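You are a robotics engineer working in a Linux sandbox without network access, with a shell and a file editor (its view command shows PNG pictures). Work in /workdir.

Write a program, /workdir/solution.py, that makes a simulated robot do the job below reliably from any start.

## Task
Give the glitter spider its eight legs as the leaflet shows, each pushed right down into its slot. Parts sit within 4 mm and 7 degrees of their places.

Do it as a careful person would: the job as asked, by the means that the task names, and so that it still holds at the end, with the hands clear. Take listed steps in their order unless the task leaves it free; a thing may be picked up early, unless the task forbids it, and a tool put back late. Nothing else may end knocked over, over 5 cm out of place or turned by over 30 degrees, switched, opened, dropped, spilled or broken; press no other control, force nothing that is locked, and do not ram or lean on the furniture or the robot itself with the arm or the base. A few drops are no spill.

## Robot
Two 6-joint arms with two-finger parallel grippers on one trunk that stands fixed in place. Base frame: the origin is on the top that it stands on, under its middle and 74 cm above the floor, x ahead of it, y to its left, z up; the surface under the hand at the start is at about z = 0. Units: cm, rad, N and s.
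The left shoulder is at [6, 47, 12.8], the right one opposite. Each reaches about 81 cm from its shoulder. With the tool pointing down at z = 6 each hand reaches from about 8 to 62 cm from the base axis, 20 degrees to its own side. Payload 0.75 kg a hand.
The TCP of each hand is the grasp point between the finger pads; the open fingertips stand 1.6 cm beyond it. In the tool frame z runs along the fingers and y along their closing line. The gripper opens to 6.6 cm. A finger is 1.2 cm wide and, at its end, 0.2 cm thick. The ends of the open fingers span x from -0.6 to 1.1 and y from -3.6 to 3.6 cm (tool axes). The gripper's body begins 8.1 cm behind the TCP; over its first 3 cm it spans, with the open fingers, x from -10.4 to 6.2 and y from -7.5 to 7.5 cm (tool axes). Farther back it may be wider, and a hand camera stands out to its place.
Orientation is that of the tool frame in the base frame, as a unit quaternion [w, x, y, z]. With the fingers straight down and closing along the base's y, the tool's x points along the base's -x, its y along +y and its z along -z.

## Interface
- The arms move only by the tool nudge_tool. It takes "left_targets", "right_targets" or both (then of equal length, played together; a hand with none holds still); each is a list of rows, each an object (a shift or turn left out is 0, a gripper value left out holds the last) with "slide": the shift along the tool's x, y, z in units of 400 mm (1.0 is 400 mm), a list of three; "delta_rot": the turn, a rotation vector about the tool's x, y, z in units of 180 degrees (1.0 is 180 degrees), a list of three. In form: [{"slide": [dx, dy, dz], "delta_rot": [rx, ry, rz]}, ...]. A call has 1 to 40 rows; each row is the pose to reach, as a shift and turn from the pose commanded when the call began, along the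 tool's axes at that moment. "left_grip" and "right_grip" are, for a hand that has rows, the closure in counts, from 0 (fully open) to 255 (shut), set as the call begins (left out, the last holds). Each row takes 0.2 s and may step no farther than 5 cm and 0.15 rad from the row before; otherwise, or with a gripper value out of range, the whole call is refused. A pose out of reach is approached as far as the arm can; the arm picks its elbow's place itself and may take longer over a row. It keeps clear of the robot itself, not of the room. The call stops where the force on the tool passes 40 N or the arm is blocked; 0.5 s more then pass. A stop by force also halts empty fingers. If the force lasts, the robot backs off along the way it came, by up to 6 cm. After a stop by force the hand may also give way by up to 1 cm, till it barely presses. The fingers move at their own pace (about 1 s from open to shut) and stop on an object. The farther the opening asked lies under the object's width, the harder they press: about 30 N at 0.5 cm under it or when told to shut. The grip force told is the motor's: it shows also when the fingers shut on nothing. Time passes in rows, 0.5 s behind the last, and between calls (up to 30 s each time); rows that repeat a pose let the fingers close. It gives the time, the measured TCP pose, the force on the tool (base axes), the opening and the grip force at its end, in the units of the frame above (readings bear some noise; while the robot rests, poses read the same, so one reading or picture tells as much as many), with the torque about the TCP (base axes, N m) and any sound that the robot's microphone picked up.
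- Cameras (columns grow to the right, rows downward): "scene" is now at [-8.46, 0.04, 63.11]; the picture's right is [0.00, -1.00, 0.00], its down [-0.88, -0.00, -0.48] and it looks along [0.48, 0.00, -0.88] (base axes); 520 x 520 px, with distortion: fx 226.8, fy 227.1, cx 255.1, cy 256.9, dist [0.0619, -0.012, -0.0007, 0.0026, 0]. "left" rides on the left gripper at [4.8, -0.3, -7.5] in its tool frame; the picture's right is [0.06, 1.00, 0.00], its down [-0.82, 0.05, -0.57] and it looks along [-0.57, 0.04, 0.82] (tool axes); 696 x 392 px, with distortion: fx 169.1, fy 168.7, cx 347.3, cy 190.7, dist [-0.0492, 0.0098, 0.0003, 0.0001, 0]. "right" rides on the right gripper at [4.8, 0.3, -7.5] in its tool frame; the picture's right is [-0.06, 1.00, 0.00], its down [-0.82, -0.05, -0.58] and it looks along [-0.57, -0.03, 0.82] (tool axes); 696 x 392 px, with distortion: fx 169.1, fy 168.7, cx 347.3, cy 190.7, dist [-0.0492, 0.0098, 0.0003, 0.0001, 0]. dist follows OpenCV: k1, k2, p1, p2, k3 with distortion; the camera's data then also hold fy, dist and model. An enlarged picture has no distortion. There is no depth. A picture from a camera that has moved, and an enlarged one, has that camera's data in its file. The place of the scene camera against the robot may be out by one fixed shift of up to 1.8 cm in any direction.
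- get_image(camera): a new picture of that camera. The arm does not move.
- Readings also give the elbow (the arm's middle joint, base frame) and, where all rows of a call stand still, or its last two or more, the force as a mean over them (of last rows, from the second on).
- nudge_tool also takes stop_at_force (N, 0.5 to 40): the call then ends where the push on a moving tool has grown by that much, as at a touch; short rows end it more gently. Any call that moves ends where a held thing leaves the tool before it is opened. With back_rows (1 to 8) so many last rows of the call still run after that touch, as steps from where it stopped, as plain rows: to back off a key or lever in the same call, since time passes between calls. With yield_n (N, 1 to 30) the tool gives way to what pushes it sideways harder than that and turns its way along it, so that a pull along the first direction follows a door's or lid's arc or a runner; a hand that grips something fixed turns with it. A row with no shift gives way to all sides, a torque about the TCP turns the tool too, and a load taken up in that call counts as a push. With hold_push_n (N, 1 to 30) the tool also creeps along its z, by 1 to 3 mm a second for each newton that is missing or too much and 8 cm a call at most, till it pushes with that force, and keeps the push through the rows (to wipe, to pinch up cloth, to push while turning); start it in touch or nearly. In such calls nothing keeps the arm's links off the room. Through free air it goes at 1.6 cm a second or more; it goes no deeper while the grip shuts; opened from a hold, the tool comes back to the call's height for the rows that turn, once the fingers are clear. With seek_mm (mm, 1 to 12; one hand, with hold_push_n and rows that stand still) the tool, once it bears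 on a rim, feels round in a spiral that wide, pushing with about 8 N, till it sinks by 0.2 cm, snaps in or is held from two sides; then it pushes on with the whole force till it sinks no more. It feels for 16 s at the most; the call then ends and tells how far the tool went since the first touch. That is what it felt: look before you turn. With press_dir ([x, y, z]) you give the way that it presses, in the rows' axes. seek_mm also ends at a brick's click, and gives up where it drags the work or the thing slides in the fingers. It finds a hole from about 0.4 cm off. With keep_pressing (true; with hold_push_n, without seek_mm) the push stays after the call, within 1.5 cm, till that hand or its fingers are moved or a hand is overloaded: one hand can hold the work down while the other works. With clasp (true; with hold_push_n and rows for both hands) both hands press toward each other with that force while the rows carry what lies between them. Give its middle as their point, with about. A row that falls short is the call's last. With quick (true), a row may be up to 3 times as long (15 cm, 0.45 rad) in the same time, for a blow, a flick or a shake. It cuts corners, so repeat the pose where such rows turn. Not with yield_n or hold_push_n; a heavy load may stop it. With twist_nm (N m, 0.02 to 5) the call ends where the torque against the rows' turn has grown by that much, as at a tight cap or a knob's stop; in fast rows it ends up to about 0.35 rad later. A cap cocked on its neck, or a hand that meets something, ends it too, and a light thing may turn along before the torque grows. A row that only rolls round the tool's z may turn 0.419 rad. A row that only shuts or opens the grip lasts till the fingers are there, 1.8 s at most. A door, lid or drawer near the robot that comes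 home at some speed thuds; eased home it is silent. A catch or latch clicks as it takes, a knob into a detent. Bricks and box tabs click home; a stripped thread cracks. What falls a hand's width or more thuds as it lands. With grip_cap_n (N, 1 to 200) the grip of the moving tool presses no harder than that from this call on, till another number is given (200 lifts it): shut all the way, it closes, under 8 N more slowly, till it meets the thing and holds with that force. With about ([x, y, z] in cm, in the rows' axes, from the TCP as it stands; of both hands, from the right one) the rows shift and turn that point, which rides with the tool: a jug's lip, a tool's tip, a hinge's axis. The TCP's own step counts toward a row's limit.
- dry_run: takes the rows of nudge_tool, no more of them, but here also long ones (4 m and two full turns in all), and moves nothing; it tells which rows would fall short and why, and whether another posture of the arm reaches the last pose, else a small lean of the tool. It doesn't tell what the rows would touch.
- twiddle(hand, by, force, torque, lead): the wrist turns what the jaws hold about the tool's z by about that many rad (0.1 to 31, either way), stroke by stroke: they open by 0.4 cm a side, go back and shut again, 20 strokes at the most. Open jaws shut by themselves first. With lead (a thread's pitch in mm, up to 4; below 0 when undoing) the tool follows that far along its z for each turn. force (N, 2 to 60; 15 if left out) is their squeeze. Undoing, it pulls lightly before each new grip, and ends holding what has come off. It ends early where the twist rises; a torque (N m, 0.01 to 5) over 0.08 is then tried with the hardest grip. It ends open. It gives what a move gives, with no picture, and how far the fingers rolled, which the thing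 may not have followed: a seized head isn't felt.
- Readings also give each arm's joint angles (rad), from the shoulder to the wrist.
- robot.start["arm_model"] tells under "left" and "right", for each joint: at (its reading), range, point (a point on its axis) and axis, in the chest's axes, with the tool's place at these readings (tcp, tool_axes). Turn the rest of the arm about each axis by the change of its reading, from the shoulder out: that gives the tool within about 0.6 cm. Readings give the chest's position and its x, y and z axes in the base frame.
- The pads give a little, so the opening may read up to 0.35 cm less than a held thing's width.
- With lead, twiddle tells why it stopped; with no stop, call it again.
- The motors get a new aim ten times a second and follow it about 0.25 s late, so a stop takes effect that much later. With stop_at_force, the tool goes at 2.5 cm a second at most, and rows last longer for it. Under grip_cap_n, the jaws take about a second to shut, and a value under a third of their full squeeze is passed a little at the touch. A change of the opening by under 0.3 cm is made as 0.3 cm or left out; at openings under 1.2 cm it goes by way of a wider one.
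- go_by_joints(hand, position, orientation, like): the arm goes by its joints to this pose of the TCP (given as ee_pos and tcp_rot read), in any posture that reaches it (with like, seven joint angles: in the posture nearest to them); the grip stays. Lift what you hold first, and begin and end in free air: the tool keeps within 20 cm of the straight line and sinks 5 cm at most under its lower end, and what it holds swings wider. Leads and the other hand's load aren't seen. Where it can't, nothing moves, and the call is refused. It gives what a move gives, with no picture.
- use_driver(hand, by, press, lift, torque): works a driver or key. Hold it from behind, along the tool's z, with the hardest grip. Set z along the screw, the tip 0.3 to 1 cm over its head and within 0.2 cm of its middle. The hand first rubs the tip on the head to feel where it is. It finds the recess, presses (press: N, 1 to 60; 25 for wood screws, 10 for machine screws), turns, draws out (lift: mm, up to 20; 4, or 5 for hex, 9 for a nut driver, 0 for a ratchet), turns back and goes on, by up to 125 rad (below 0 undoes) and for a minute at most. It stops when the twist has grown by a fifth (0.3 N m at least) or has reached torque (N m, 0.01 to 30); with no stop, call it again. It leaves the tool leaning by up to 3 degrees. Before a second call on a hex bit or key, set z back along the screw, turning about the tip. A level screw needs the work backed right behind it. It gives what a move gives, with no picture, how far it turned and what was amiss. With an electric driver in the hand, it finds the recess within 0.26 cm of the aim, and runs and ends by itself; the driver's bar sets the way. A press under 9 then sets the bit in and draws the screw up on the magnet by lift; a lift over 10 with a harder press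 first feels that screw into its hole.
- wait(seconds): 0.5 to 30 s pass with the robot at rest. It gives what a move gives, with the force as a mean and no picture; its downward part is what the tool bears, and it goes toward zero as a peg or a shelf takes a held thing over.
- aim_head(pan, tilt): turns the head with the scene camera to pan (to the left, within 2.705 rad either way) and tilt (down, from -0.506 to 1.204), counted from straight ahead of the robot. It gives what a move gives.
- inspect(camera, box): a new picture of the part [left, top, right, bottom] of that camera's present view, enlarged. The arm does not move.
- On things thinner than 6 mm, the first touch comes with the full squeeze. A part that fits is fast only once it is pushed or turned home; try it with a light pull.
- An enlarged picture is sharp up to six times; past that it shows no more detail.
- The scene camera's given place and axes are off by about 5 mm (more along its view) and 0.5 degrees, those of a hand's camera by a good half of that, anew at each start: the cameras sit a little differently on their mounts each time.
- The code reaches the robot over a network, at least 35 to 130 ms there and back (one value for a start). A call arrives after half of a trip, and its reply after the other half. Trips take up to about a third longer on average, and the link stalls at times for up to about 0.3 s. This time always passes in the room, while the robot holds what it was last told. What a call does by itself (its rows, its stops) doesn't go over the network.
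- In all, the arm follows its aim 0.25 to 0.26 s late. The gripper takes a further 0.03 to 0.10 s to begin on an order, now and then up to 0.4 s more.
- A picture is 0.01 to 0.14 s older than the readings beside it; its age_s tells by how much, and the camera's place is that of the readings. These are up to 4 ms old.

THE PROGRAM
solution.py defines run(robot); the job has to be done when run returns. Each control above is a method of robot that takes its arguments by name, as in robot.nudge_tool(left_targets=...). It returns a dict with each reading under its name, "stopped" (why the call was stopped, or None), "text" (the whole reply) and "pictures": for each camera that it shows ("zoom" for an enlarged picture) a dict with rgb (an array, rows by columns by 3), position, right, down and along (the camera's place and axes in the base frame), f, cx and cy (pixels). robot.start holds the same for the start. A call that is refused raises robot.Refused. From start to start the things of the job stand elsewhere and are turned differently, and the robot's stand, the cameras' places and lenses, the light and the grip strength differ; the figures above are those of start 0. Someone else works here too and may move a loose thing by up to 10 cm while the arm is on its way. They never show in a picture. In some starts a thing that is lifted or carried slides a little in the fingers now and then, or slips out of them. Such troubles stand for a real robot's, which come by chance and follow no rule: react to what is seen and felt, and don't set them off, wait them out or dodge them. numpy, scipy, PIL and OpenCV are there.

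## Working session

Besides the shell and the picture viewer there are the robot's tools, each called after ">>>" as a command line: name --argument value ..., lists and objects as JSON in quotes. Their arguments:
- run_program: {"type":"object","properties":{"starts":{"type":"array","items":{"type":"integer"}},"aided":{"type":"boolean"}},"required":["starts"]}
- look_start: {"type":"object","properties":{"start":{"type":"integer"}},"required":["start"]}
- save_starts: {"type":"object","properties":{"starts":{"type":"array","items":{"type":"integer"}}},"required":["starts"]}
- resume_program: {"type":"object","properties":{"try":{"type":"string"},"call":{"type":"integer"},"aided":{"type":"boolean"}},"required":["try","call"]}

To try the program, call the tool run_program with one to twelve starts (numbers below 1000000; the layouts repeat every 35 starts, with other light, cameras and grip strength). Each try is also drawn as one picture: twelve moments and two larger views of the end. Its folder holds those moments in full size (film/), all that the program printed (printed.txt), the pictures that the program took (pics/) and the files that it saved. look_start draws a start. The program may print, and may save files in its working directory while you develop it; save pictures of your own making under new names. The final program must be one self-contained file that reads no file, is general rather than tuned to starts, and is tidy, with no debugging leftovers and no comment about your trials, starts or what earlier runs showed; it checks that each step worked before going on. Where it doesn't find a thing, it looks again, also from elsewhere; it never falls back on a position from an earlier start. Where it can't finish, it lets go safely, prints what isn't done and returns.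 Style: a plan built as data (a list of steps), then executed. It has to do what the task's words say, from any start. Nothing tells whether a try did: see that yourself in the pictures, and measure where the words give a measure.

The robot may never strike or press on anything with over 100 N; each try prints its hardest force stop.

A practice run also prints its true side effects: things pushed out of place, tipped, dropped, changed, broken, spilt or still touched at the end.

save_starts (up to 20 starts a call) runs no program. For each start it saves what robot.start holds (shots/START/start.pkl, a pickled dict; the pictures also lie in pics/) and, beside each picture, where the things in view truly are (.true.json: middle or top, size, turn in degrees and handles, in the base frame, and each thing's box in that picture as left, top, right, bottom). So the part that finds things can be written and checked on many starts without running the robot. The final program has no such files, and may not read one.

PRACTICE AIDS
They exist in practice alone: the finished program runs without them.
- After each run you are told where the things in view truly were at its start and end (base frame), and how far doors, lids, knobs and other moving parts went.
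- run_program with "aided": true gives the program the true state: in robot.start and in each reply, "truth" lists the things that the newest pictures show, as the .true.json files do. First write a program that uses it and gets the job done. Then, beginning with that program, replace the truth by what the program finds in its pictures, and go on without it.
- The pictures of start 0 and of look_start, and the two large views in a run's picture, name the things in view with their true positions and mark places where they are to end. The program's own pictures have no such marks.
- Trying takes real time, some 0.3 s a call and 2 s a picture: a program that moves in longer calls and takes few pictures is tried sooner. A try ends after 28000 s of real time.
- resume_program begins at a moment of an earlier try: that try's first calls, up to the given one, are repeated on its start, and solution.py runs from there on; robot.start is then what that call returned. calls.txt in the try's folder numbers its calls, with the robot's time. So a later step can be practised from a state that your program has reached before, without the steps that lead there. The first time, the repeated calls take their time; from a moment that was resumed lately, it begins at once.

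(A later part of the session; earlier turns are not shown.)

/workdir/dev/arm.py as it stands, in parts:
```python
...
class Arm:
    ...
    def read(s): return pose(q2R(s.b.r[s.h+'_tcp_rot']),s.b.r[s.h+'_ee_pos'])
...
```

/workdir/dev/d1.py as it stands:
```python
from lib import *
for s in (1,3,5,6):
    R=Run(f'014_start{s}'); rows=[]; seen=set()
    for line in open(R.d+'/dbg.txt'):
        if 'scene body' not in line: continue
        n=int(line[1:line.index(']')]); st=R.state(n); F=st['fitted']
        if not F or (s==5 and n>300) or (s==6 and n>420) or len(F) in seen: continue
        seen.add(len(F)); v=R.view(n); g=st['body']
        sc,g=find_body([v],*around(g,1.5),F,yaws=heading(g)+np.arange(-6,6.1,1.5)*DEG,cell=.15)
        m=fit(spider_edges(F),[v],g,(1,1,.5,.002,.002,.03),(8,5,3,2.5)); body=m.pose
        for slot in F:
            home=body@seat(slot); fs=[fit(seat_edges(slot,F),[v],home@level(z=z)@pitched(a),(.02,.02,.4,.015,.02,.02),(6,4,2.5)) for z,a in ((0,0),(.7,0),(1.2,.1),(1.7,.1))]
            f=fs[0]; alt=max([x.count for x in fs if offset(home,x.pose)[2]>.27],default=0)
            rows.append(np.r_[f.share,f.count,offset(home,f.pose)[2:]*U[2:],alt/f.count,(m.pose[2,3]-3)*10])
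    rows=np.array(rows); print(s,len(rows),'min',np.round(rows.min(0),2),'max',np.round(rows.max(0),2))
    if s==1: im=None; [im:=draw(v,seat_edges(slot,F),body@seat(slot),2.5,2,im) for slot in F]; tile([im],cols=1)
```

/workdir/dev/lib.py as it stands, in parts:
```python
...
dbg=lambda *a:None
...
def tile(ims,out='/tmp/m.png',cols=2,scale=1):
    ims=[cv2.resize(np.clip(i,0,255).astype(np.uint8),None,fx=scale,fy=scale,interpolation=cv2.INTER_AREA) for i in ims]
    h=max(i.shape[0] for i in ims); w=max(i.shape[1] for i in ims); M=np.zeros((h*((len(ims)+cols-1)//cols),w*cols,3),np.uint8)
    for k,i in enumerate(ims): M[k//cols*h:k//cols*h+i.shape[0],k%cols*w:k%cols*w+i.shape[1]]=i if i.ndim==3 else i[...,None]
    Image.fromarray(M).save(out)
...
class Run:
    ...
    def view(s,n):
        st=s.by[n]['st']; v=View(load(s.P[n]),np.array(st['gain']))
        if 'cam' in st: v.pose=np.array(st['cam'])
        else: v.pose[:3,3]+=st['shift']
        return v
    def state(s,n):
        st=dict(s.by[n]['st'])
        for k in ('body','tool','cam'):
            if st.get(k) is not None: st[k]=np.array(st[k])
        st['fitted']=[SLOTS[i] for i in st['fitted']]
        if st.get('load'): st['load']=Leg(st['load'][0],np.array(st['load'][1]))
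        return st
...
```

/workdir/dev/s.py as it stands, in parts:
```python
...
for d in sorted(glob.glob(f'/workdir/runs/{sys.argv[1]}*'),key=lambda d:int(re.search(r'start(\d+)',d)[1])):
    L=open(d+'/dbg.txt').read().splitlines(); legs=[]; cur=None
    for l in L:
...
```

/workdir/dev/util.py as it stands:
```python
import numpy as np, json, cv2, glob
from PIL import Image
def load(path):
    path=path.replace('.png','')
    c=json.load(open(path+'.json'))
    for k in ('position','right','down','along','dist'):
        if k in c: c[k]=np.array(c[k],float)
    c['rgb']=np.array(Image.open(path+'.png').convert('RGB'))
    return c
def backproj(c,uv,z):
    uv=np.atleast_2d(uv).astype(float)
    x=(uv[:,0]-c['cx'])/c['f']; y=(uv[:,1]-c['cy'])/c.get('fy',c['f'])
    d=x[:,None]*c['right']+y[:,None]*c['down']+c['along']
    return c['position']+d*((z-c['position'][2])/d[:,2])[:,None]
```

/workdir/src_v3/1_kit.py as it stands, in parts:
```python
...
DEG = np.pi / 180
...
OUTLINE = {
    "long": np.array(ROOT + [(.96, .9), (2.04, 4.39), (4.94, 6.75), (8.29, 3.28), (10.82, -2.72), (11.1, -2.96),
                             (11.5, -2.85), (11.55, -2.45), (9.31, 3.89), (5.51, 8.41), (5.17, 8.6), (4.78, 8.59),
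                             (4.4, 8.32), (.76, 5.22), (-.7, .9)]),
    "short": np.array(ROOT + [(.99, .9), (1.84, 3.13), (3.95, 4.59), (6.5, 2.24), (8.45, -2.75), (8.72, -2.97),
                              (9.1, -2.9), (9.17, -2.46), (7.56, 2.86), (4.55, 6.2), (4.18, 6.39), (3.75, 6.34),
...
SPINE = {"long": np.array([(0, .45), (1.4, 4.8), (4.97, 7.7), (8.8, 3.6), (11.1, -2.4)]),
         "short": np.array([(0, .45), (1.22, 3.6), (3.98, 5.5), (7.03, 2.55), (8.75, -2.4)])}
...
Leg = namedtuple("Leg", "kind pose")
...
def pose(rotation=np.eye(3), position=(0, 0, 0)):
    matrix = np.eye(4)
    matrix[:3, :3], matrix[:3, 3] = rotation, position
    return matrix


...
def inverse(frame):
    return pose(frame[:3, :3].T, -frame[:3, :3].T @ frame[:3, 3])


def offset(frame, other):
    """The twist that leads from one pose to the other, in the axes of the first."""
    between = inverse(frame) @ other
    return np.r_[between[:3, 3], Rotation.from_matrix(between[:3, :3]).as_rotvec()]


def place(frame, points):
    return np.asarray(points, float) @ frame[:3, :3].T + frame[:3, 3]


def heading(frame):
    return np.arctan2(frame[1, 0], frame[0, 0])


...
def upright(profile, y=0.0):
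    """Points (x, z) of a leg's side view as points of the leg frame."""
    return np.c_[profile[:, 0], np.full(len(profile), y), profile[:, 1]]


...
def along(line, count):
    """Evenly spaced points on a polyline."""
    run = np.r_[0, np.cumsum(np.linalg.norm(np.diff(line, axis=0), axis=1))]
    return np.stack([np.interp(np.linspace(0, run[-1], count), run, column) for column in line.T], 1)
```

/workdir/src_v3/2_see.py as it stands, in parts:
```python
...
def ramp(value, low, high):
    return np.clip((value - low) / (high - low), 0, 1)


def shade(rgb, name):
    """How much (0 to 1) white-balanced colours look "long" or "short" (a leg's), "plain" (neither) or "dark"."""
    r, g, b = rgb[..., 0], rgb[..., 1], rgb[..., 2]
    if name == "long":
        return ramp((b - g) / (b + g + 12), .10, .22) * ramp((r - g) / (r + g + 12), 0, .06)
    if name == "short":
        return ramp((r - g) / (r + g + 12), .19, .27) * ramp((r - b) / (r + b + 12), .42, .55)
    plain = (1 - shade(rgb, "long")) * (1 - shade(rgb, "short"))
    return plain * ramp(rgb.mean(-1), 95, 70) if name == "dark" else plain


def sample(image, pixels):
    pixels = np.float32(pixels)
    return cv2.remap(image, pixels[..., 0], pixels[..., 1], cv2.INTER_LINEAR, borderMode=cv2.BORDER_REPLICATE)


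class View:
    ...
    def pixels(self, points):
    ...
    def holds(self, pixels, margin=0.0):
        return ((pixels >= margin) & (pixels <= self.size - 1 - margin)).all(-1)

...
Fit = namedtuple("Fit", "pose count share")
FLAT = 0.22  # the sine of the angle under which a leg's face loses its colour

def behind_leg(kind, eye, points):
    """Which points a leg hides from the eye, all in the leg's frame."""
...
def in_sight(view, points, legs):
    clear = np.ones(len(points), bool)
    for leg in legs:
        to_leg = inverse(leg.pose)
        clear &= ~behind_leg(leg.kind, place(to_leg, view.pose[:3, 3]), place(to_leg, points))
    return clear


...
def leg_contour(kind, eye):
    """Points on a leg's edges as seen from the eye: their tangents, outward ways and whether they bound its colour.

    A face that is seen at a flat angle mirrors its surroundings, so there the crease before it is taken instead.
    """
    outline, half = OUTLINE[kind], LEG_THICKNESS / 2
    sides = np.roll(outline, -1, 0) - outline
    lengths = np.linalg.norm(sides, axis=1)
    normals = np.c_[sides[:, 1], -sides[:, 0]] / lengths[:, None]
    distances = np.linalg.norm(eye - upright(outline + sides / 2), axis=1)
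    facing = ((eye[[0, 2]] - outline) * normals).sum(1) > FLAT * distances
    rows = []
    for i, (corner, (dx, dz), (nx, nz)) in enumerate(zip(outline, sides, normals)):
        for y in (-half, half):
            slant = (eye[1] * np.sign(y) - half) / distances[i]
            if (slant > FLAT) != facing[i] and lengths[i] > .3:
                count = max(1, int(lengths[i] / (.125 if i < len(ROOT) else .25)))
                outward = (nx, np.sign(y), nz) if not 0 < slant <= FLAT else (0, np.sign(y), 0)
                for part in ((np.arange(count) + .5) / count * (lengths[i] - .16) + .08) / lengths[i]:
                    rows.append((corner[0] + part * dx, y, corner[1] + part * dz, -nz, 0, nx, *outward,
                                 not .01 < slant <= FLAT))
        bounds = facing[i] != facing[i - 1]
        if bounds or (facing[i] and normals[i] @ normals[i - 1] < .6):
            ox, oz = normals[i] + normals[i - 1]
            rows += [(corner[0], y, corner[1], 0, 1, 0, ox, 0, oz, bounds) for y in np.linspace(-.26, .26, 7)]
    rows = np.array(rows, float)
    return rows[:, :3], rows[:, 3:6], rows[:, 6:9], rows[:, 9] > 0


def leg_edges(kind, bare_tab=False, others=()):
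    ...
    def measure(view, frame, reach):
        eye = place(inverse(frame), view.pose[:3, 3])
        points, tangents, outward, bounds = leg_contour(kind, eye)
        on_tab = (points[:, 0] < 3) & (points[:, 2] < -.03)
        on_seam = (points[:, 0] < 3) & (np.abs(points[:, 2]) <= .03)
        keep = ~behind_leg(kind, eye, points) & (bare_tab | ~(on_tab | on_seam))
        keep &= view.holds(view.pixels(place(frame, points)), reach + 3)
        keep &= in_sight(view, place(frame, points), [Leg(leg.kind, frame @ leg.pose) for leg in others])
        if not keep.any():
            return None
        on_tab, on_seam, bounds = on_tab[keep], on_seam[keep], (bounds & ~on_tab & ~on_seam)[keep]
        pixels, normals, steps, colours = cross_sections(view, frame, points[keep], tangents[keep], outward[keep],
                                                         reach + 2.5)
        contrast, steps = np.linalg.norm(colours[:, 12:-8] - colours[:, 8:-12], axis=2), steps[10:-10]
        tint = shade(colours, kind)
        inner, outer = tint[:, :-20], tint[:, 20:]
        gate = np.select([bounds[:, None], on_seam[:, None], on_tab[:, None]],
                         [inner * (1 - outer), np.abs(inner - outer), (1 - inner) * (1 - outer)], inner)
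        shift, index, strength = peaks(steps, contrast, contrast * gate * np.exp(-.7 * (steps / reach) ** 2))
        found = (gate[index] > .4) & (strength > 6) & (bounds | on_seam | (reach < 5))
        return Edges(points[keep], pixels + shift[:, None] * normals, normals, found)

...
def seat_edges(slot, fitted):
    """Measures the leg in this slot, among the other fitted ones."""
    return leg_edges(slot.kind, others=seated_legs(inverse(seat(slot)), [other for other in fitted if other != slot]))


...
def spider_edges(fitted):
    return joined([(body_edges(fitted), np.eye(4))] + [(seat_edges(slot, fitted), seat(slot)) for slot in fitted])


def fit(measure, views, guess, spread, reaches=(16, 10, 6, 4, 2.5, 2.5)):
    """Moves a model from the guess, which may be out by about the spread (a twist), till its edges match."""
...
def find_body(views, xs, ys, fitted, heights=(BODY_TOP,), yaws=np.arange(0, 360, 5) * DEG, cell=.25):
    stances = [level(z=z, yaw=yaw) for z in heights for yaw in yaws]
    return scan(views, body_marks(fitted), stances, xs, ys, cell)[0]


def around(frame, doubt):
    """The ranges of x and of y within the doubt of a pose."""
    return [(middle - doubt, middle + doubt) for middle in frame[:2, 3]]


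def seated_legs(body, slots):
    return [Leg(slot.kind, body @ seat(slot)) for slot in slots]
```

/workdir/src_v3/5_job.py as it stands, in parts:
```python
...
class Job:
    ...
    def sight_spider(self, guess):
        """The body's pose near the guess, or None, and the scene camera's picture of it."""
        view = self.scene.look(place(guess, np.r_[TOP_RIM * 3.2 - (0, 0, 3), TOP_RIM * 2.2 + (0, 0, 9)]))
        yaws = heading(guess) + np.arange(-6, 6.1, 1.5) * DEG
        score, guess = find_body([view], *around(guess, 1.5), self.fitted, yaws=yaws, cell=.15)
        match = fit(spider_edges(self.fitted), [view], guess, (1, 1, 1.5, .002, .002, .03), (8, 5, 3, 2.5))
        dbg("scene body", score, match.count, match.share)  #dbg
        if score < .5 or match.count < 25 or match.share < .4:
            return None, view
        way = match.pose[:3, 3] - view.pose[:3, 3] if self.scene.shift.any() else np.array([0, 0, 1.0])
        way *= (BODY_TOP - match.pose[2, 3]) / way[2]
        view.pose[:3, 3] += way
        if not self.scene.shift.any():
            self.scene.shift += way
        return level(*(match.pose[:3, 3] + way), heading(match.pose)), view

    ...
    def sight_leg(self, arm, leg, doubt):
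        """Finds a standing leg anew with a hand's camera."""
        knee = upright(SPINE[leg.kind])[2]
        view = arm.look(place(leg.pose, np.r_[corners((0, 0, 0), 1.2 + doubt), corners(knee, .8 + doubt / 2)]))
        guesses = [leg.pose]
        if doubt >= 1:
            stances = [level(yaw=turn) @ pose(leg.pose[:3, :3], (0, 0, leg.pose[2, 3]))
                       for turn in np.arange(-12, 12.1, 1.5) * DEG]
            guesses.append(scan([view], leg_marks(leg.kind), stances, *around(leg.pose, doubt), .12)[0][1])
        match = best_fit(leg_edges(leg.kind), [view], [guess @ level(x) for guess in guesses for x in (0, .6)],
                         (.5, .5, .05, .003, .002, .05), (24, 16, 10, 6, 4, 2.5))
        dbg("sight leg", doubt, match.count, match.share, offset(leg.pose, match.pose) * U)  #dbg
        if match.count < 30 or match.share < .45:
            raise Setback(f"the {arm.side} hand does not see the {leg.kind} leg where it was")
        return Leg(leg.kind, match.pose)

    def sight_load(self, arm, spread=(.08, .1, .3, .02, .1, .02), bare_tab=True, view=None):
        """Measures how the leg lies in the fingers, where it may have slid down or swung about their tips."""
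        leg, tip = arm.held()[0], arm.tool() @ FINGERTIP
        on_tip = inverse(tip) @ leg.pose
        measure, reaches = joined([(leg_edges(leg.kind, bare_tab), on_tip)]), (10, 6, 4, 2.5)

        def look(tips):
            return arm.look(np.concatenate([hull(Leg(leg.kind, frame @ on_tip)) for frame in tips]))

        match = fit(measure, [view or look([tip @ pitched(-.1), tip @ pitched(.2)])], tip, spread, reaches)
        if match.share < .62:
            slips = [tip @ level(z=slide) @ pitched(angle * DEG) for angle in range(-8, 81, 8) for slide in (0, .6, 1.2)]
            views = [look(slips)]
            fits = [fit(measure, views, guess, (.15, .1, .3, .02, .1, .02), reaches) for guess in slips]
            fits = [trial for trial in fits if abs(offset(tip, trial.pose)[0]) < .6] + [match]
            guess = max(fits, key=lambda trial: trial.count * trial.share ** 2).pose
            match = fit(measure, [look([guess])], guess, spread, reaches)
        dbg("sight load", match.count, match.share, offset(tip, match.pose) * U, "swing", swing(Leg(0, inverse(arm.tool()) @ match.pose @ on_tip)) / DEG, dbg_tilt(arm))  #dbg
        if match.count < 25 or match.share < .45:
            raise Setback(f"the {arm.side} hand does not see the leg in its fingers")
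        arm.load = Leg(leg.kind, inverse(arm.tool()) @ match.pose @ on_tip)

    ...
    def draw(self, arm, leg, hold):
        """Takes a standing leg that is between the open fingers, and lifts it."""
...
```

View /tmp/m.png

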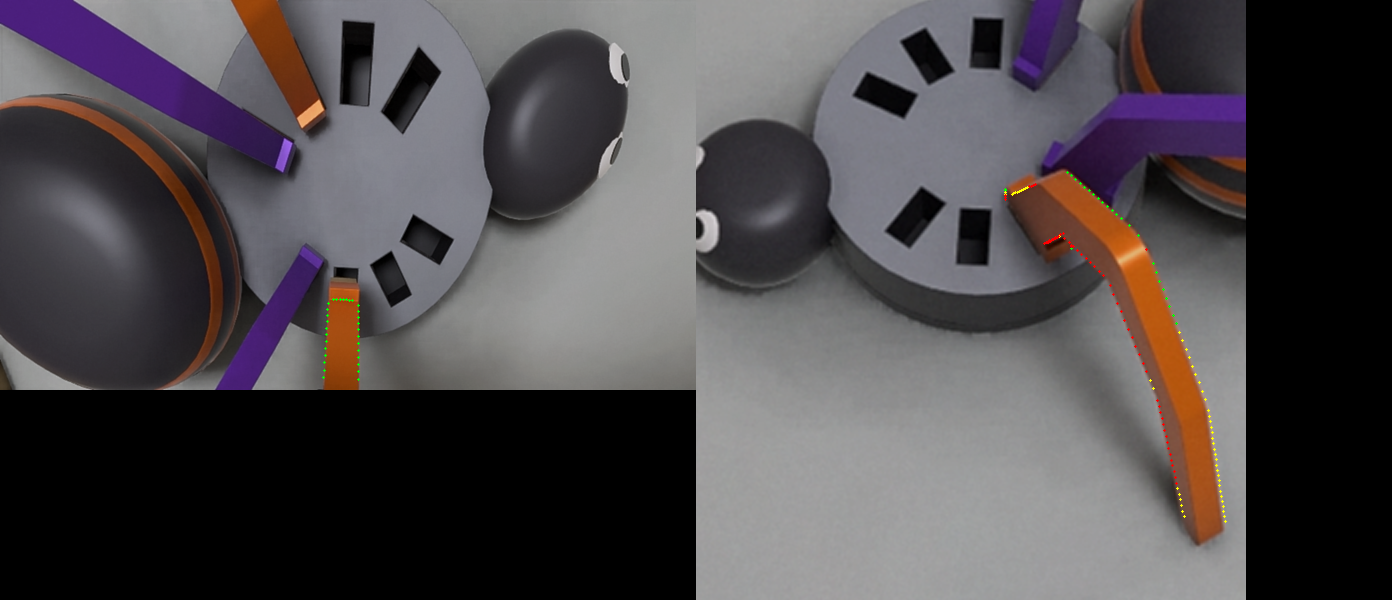

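```bash
cd /workdir/dev; cat > d2.py <<'E'
from lib import *
import sys
ims=[]
for name in sys.argv[1:]:
    R=Run(name); L=open(R.d+'/dbg.txt').read().splitlines()
    for i,l in enumerate(L):
        if 'sight load' in l and 'hover' in L[i+1]:
            n=int(l[1:l.index(']')]); st=R.state(n); v=R.view(n); m=min(k for k in R.P if k>n); ld=R.state(m)['load']
            if ld is None: continue
            M=st['tool']@ld.pose; c=v.pixels(place(M,(-.9,0,.3))); s=4
            im=cv2.resize(np.clip(v.rgb,0,255).astype(np.uint8),None,fx=s,fy=s,interpolation=cv2.INTER_CUBIC)
            for p,col in (((-.7,.9),(255,255,255)),((-.98,.9),(0,255,0)),((-.98,0),(0,255,255)),((-.8,-1.8),(255,0,0))):
                for y in (-1,1):
                    a,b=v.pixels(place(M,[(p[0],y*.4,p[1]),(p[0],y*.75,p[1])])); cv2.line(im,tuple(np.int32((a+.5)*s)),tuple(np.int32((b+.5)*s)),col,1)
            im=np.pad(im,((200,200),(200,200),(0,0))); x,y=np.int32(c*s)+200; ims.append(im[y-110:y+130,x-95:x+95])
tile(ims,cols=8)
E
python3 d2.py 017_start7 017_start8
```

```text
(no output)
```

View /tmp/m.png

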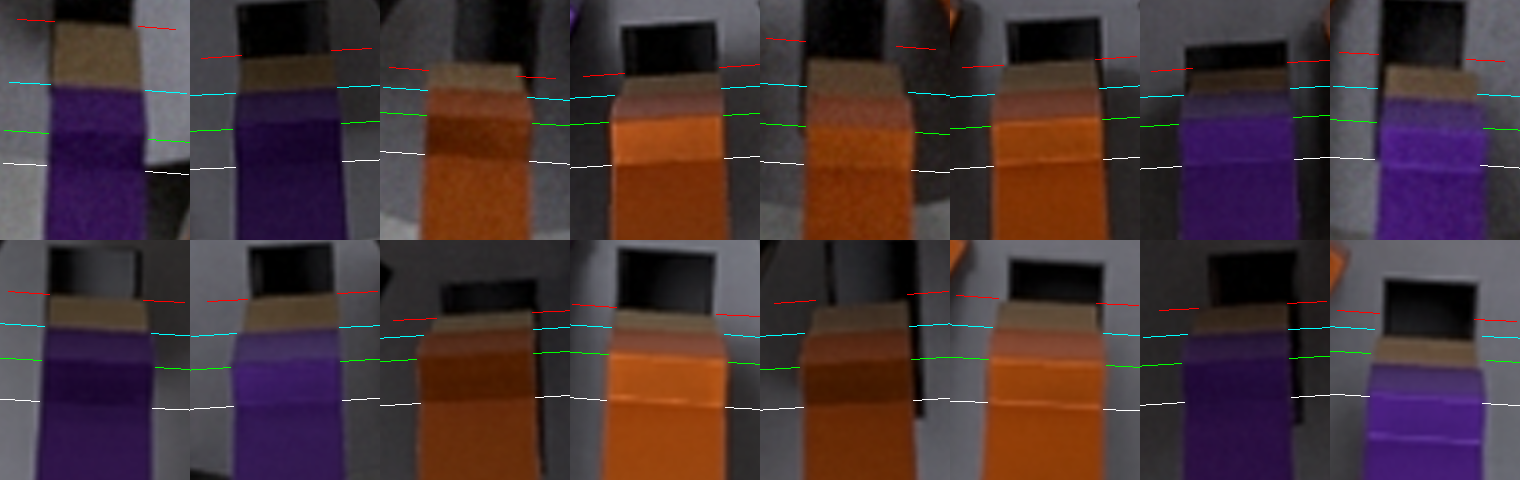

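```bash
cd /workdir/dev; cat > d3.py <<'E'
from lib import *
import pickle
rows=[]; wood=[]; tabs=[]
def chroma(c): r,g,b=c[...,0],c[...,1],c[...,2]; return np.stack([(r-g)/(r+g+12),(r-b)/(r+b+12),(b-g)/(b+g+12),c.mean(-1)],-1)
def faces(v,leg,others=()):
    o=OUTLINE[leg.kind]; eye=place(inverse(leg.pose),v.pose[:3,3]); sd=np.roll(o,-1,0)-o; ln=np.linalg.norm(sd,axis=1); nr=np.c_[sd[:,1],-sd[:,0]]/ln[:,None]
    P=[(upright((o[i]+sd[i]*t)[None])[0],np.array([nr[i,0],0,nr[i,1]]),ln[i],2<=i<=6) for i in range(len(o)) for t in (.5,) if ln[i]>.8]
    P+=[(p,np.array([0,np.sign(eye[1]),0]),1.4,False) for p in upright(along(SPINE[leg.kind],8)[1:-1],.4*np.sign(eye[1]))]
    for p,n,w,tab in P:
        d=eye-p; sl=d@n/np.linalg.norm(d); px=v.pixels(place(leg.pose,p))
        if sl*min(w,1.4)*v.focal[0]/np.linalg.norm(d)<3.5 or not v.holds(px,3) or behind_leg(leg.kind,eye,p[None])[0] or not in_sight(v,place(leg.pose,p[None]),others)[0]: continue
        c=chroma(sample(v.rgb,px[None,None])[0,0])
        if not tab: rows.append((leg.kind=='short',sl,*c))
for name in ('017_start7','017_start8','014_start1','014_start3','014_start6','014_start5'):
    R=Run(name); seen=set()
    for l in open(R.d+'/dbg.txt'):
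        if l[0]!='[': continue
        n=int(l[1:l.index(']')])
        if n not in R.P or not R.by[n]['st']: continue
        st=R.state(n)
        if 'scene body' in l and st['fitted'] and len(st['fitted']) not in seen and n<420:
            F=st['fitted']; seen.add(len(F)); v=R.view(n); sc,g=find_body([v],*around(st['body'],1.5),F,yaws=heading(st['body'])+np.arange(-6,6.1,1.5)*DEG,cell=.15); m=fit(spider_edges(F),[v],g,(1,1,1.5,.002,.002,.03),(8,5,3,2.5))
            if m.share>.6:
                ls=seated_legs(m.pose,F)
                for k,L in enumerate(ls): faces(v,L,ls[:k]+ls[k+1:])
        if 'sight load' in l and name[:3]=='017':
            v=R.view(n); L=Leg(st['load'].kind,st['tool']@st['load'].pose); faces(v,L)
            if L.pose[2,3]>6: tabs.append(chroma(sample(v.rgb,v.pixels(place(L.pose,(-.8,0,-1.45)))[None,None])[0,0]))
        if 'sight leg' in l:
            v=R.view(n); c=chroma(cv2.GaussianBlur(v.rgb,(0,0),1)[::9,::9].reshape(-1,3)); wood.append(c[(c[:,1]>.15)&(c[:,0]<.22)&(c[:,3]>12)])
rows=np.array(rows); wood=np.concatenate(wood)
for k,cols in ((1,(2,3)),(0,(4,2))):
    for lo,hi in ((0,.12),(.12,.18),(.18,.25),(.25,.35),(.35,.5),(.5,1)):
        r=rows[(rows[:,0]==k)&(rows[:,1]>lo)&(rows[:,1]<=hi)]
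        if len(r): print('orange' if k else 'purple',lo,len(r),*[np.percentile(r[:,c],[10,25,50]) for c in cols])
for lo,hi in ((12,40),(40,80),(80,255)): w=wood[(wood[:,3]>lo)&(wood[:,3]<hi)]; print('wood',lo,len(w),np.percentile(w[:,0],[50,90,97]),np.percentile(w[:,1],[50,90,97]))
print('tab',np.percentile(np.array(tabs),[25,50,75],axis=0).T[:2])
E
time python3 d3.py
```

```text
orange 0.12 25 [0.19 0.21 0.22] [0.27 0.28 0.34]
orange 0.18 52 [0.19 0.2  0.23] [0.27 0.29 0.34]
orange 0.25 67 [0.25 0.26 0.28] [0.41 0.42 0.46]
orange 0.35 146 [0.28 0.29 0.32] [0.46 0.48 0.61]
orange 0.5 166 [0.34 0.35 0.36] [0.61 0.71 0.78]
purple 0.12 4 [-0.11 -0.1   0.04] [0.08 0.08 0.08]
purple 0.18 143 [0.13 0.16 0.2 ] [0.06 0.08 0.11]
purple 0.25 62 [0.21 0.25 0.33] [0.09 0.12 0.18]
purple 0.35 231 [0.34 0.37 0.42] [0.18 0.2  0.24]
purple 0.5 184 [0.45 0.49 0.52] [0.28 0.31 0.34]
wood 12 7774 [0.11 0.17 0.19] [0.2  0.39 0.49]
wood 40 29000 [0.11 0.13 0.15] [0.26 0.3  0.33]
wood 80 108223 [0.09 0.1  0.11] [0.21 0.25 0.27]
tab [[0.1  0.1  0.12]
 [0.22 0.24 0.26]]
real	0m9.700s
user	0m9.323s
sys	0m0.273s
```

```bash
cd /workdir && python3 - <<'E'
s=open('src/2_see.py').read()
a=s.index('    if name == "long":'); b=s.index('    plain = (1 - shade')
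s=s[:a]+'''    red, warm, blue = (r - g) / (r + g + 12), (r - b) / (r + b + 12), (b - g) / (b + g + 12)
    if name == "long":
        return ramp(blue, .08, .17) * ramp(red, .01, .06)
    if name == "short":
        return ramp(red - .28 * warm, .065, .105) * ramp(warm, .12, .22) * ramp(red, .13, .19)
'''+s[b:]
s=s.replace("FLAT = 0.22","FLAT = 0.13")
open('src/2_see.py','w').write(s)
E
cd dev; python3 c8.py | grep share; sed -i 's/(.02,.02,.4,.015,.02,.02)/(.006,.01,.4,.02,.008,.03)/; s/for s in (1,3,5,6):/for s in (1,3,6,7,8):/; s/R=Run(f.014_start{s}.)/R=Run(f"01[47]_start{s}")/; /if s==1: im/d' d1.py; python3 d1.py; sed -i 's/; st=\[P.free_stance.*/; st=[]/' b6.py; python3 b6.py | cut -c1-34 | tr '\n' ';'
```

```text
1 7 share [0.8  0.86 0.91] rms [1.9 6.  0.9 0.9 0.5 0.4 1.4 0.3 0.5]
2 3 share [0.91 0.95 0.96] rms [3.  3.  0.7 1.2 0.9 0.2 0.1 0.3 0.1]
3 8 share [0.88 0.93 0.93] rms [3.7 3.2 0.5 2.  1.1 0.4 1.2 0.5 0.2]
5 4 share [0.81 0.88 0.86] rms [5.9 6.9 0.4 0.9 0.3 0.3 0.3 0.3 0.2]
6 6 share [0.89 0.94 0.95] rms [3.5 4.1 0.8 1.3 0.3 0.4 0.4 0.3 0.2]
1 28 min [ 0.59 67.   -0.61 -0.38 -0.16 -1.85  0.52  4.52] max [  0.97 186.     5.97   0.36   0.54   1.17   1.     7.07]
3 28 min [  0.59 106.    -0.56  -0.85  -0.09  -1.37   0.51  -0.25] max [  0.99 160.     2.99   0.54   0.95   2.08   1.     3.71]
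6 15 min [  0.77 106.    -1.01  -0.27  -0.01  -1.62   0.68   0.69] max [  0.98 170.     1.75   0.38   0.62   1.69   1.01   7.12]
7 36 min [ 0.67 87.   -0.42 -0.7  -0.57 -0.96  0.   -0.13] max [  0.97 190.     6.06   1.11   1.23   2.36   1.07   3.64]
8 36 min [ 0.69 88.   -2.54 -0.35 -0.15 -0.59  0.   -0.65] max [  0.98 191.     7.72   0.39   0.49   0.75   1.12   1.82]
35 0.88 8 [0.38 0.42 0.49] [] 0.0;36 0.95 8 [0.22 0.44 0.92] [] 0.0;37 0.92 8 [0.32 0.45 0.72] [] 0.0;38 0.92 8 [0.38 0.28 0.79] [] 0.0;42 0.95 8 [0.23 0.26 0.58] [] 0.0;44 0.89 8 [0.26 0.18 0.86] [] 0.0;49 0.91 8 [0.25 0.22 1.02] [] 0.0;51 0.92 8 [0.47 0.53 0.41] [] 0.0;53 0.88 8 [0.32 0.27 1.24] [] 0.0;56 0.93 8 [0.38 0.39 1.2 ] [] 0.0;59 0.94 8 [0.18 0.23 0.62] [] 0.0;60 0.94 8 [0.22 0.2  0.73] [] 0.0;61 0.73 8 [0.3  0.23 0.54] [] 0.0;65 0.93 8 [0.28 0.27 0.53] [] 0.0;69 0.93 8 [0.46 0.24 1.1 ] [] 0.0;
```

```bash
cd /workdir/dev; python3 - <<'E'
s=open('d1.py').read()
s=s.replace("            rows.append(","            if offset(home,f.pose)[2]>.3:\n                print(s,n,slot.name,round(heading(home)/DEG),f.count,round(f.share,2),offset(home,f.pose)*U); im=draw(v,seat_edges(slot,F),f.pose,2.5,2); c=np.int32(v.pixels(place(home,(5,0,2)))*2); im=np.pad(im,((250,250),(250,250),(0,0))); ims.append(im[c[1]:c[1]+520,c[0]+80:c[0]+420])\n            rows.append(").replace("for s in","ims=[]\nfor s in",1).replace("rows=np.array(rows); print","#")+"\ntile(ims[:8],cols=4)"
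exec(s)
E
```

```text
1 435 third right 15 68 0.67 [ 0.    0.    5.97 -0.38  0.02  0.49]
7 457 second right -9 89 0.83 [0.   0.09 6.06 1.11 0.1  2.36]
7 514 third left 171 113 0.93 [-0.   -0.01  3.08  0.47 -0.03  0.57]
7 514 second left 137 122 0.77 [-0.   -0.01  5.13 -0.7   1.23  1.53]
7 514 second right -9 87 0.81 [-0.    0.15  3.58  1.    0.15  2.36]
8 414 third right -3 95 0.94 [0.   0.03 7.72 0.16 0.08 0.11]
8 467 third right -3 93 0.81 [0.   0.01 6.07 0.13 0.11 0.16]
8 519 third right -3 94 0.87 [-0.    0.07  6.02  0.19  0.12 -0.02]
```

View /tmp/m.png

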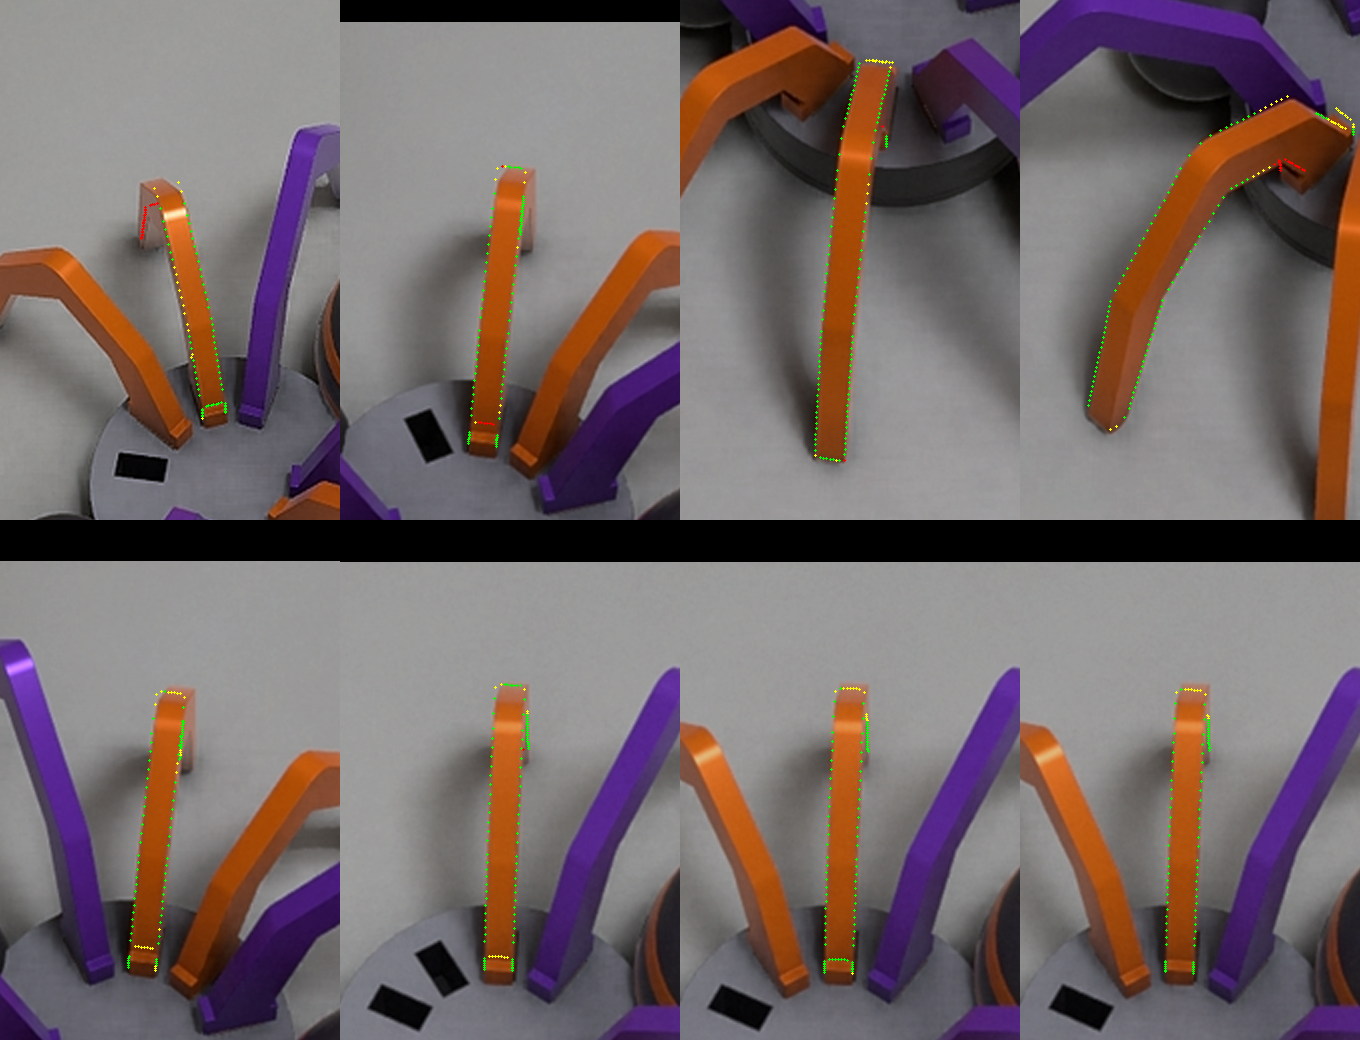

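```bash
cd /workdir && python3 - <<'E'
s=open('src/2_see.py').read()
s=s.replace('''    facing = ((eye[[0, 2]] - outline) * normals).sum(1) > FLAT * distances
''','''    slants = ((eye[[0, 2]] - outline) * normals).sum(1) / distances
    facing, vague = slants > FLAT, (slants <= FLAT) & (slants * lengths > .15)
''').replace('''        if bounds or (facing[i] and normals[i] @ normals[i - 1] < .6):
''','''        if (bounds and not vague[i] and not vague[i - 1]) or (facing[i] and normals[i] @ normals[i - 1] < .6):
''').replace("(bare_tab | ~(on_tab | on_seam))","(bare_tab | ~on_tab)")
open('src/2_see.py','w').write(s)
E
cd dev; python3 c8.py | grep share;  python3 d1.py
```

```text
1 7 share [0.81 0.85 0.91] rms [2.2 6.  0.8 1.  0.5 0.4 1.1 0.4 0.5]
2 3 share [0.89 0.96 0.95] rms [2.7 3.  0.7 1.1 1.  0.2 0.2 0.3 0.1]
3 8 share [0.89 0.9  0.93] rms [4.9 3.1 0.6 0.8 1.  0.5 0.8 0.5 0.2]
5 4 share [0.85 0.84 0.88] rms [6.4 6.9 0.4 1.4 0.4 0.3 0.8 0.3 0.3]
6 6 share [0.9  0.96 0.97] rms [3.6 4.1 0.8 0.4 0.3 0.4 0.2 0.3 0.2]
1 28 min [ 0.54 66.   -1.19 -0.35 -0.19 -1.78  0.48  4.53] max [  0.99 188.     1.82   0.42   0.59   1.15   1.39   7.08]
3 28 min [  0.56 111.    -0.88  -0.82  -0.2   -1.29   0.62   0.07] max [  0.98 171.     2.89   0.5    0.88   1.81   1.     3.5 ]
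6 15 min [  0.79 106.    -0.96  -0.31   0.03  -1.65   0.61   0.75] max [  0.97 173.     1.78   0.42   0.53   1.65   0.99   6.92]
7 36 min [ 0.73 92.   -0.43 -0.49 -0.55 -0.88  0.   -0.02] max [  0.96 198.     4.35   0.98   0.68   2.37   1.1    3.21]
8 36 min [ 0.66 92.   -1.2  -0.27 -0.68 -0.57  0.   -0.68] max [  0.99 195.     2.86   0.43   0.46   0.73   1.03   1.72]
```

```bash
cd /workdir && wc -l src/*.py && ls
```

```text
  134 src/1_kit.py
  374 src/2_see.py
  135 src/3_room.py
  189 src/4_arm.py
  478 src/5_job.py
    8 src/build.py
   40 src/dbg.py
 1358 total
dev
pics
runs
shots
solution.py
src
src_v1
src_v2
src_v3
start0
tab.py
```

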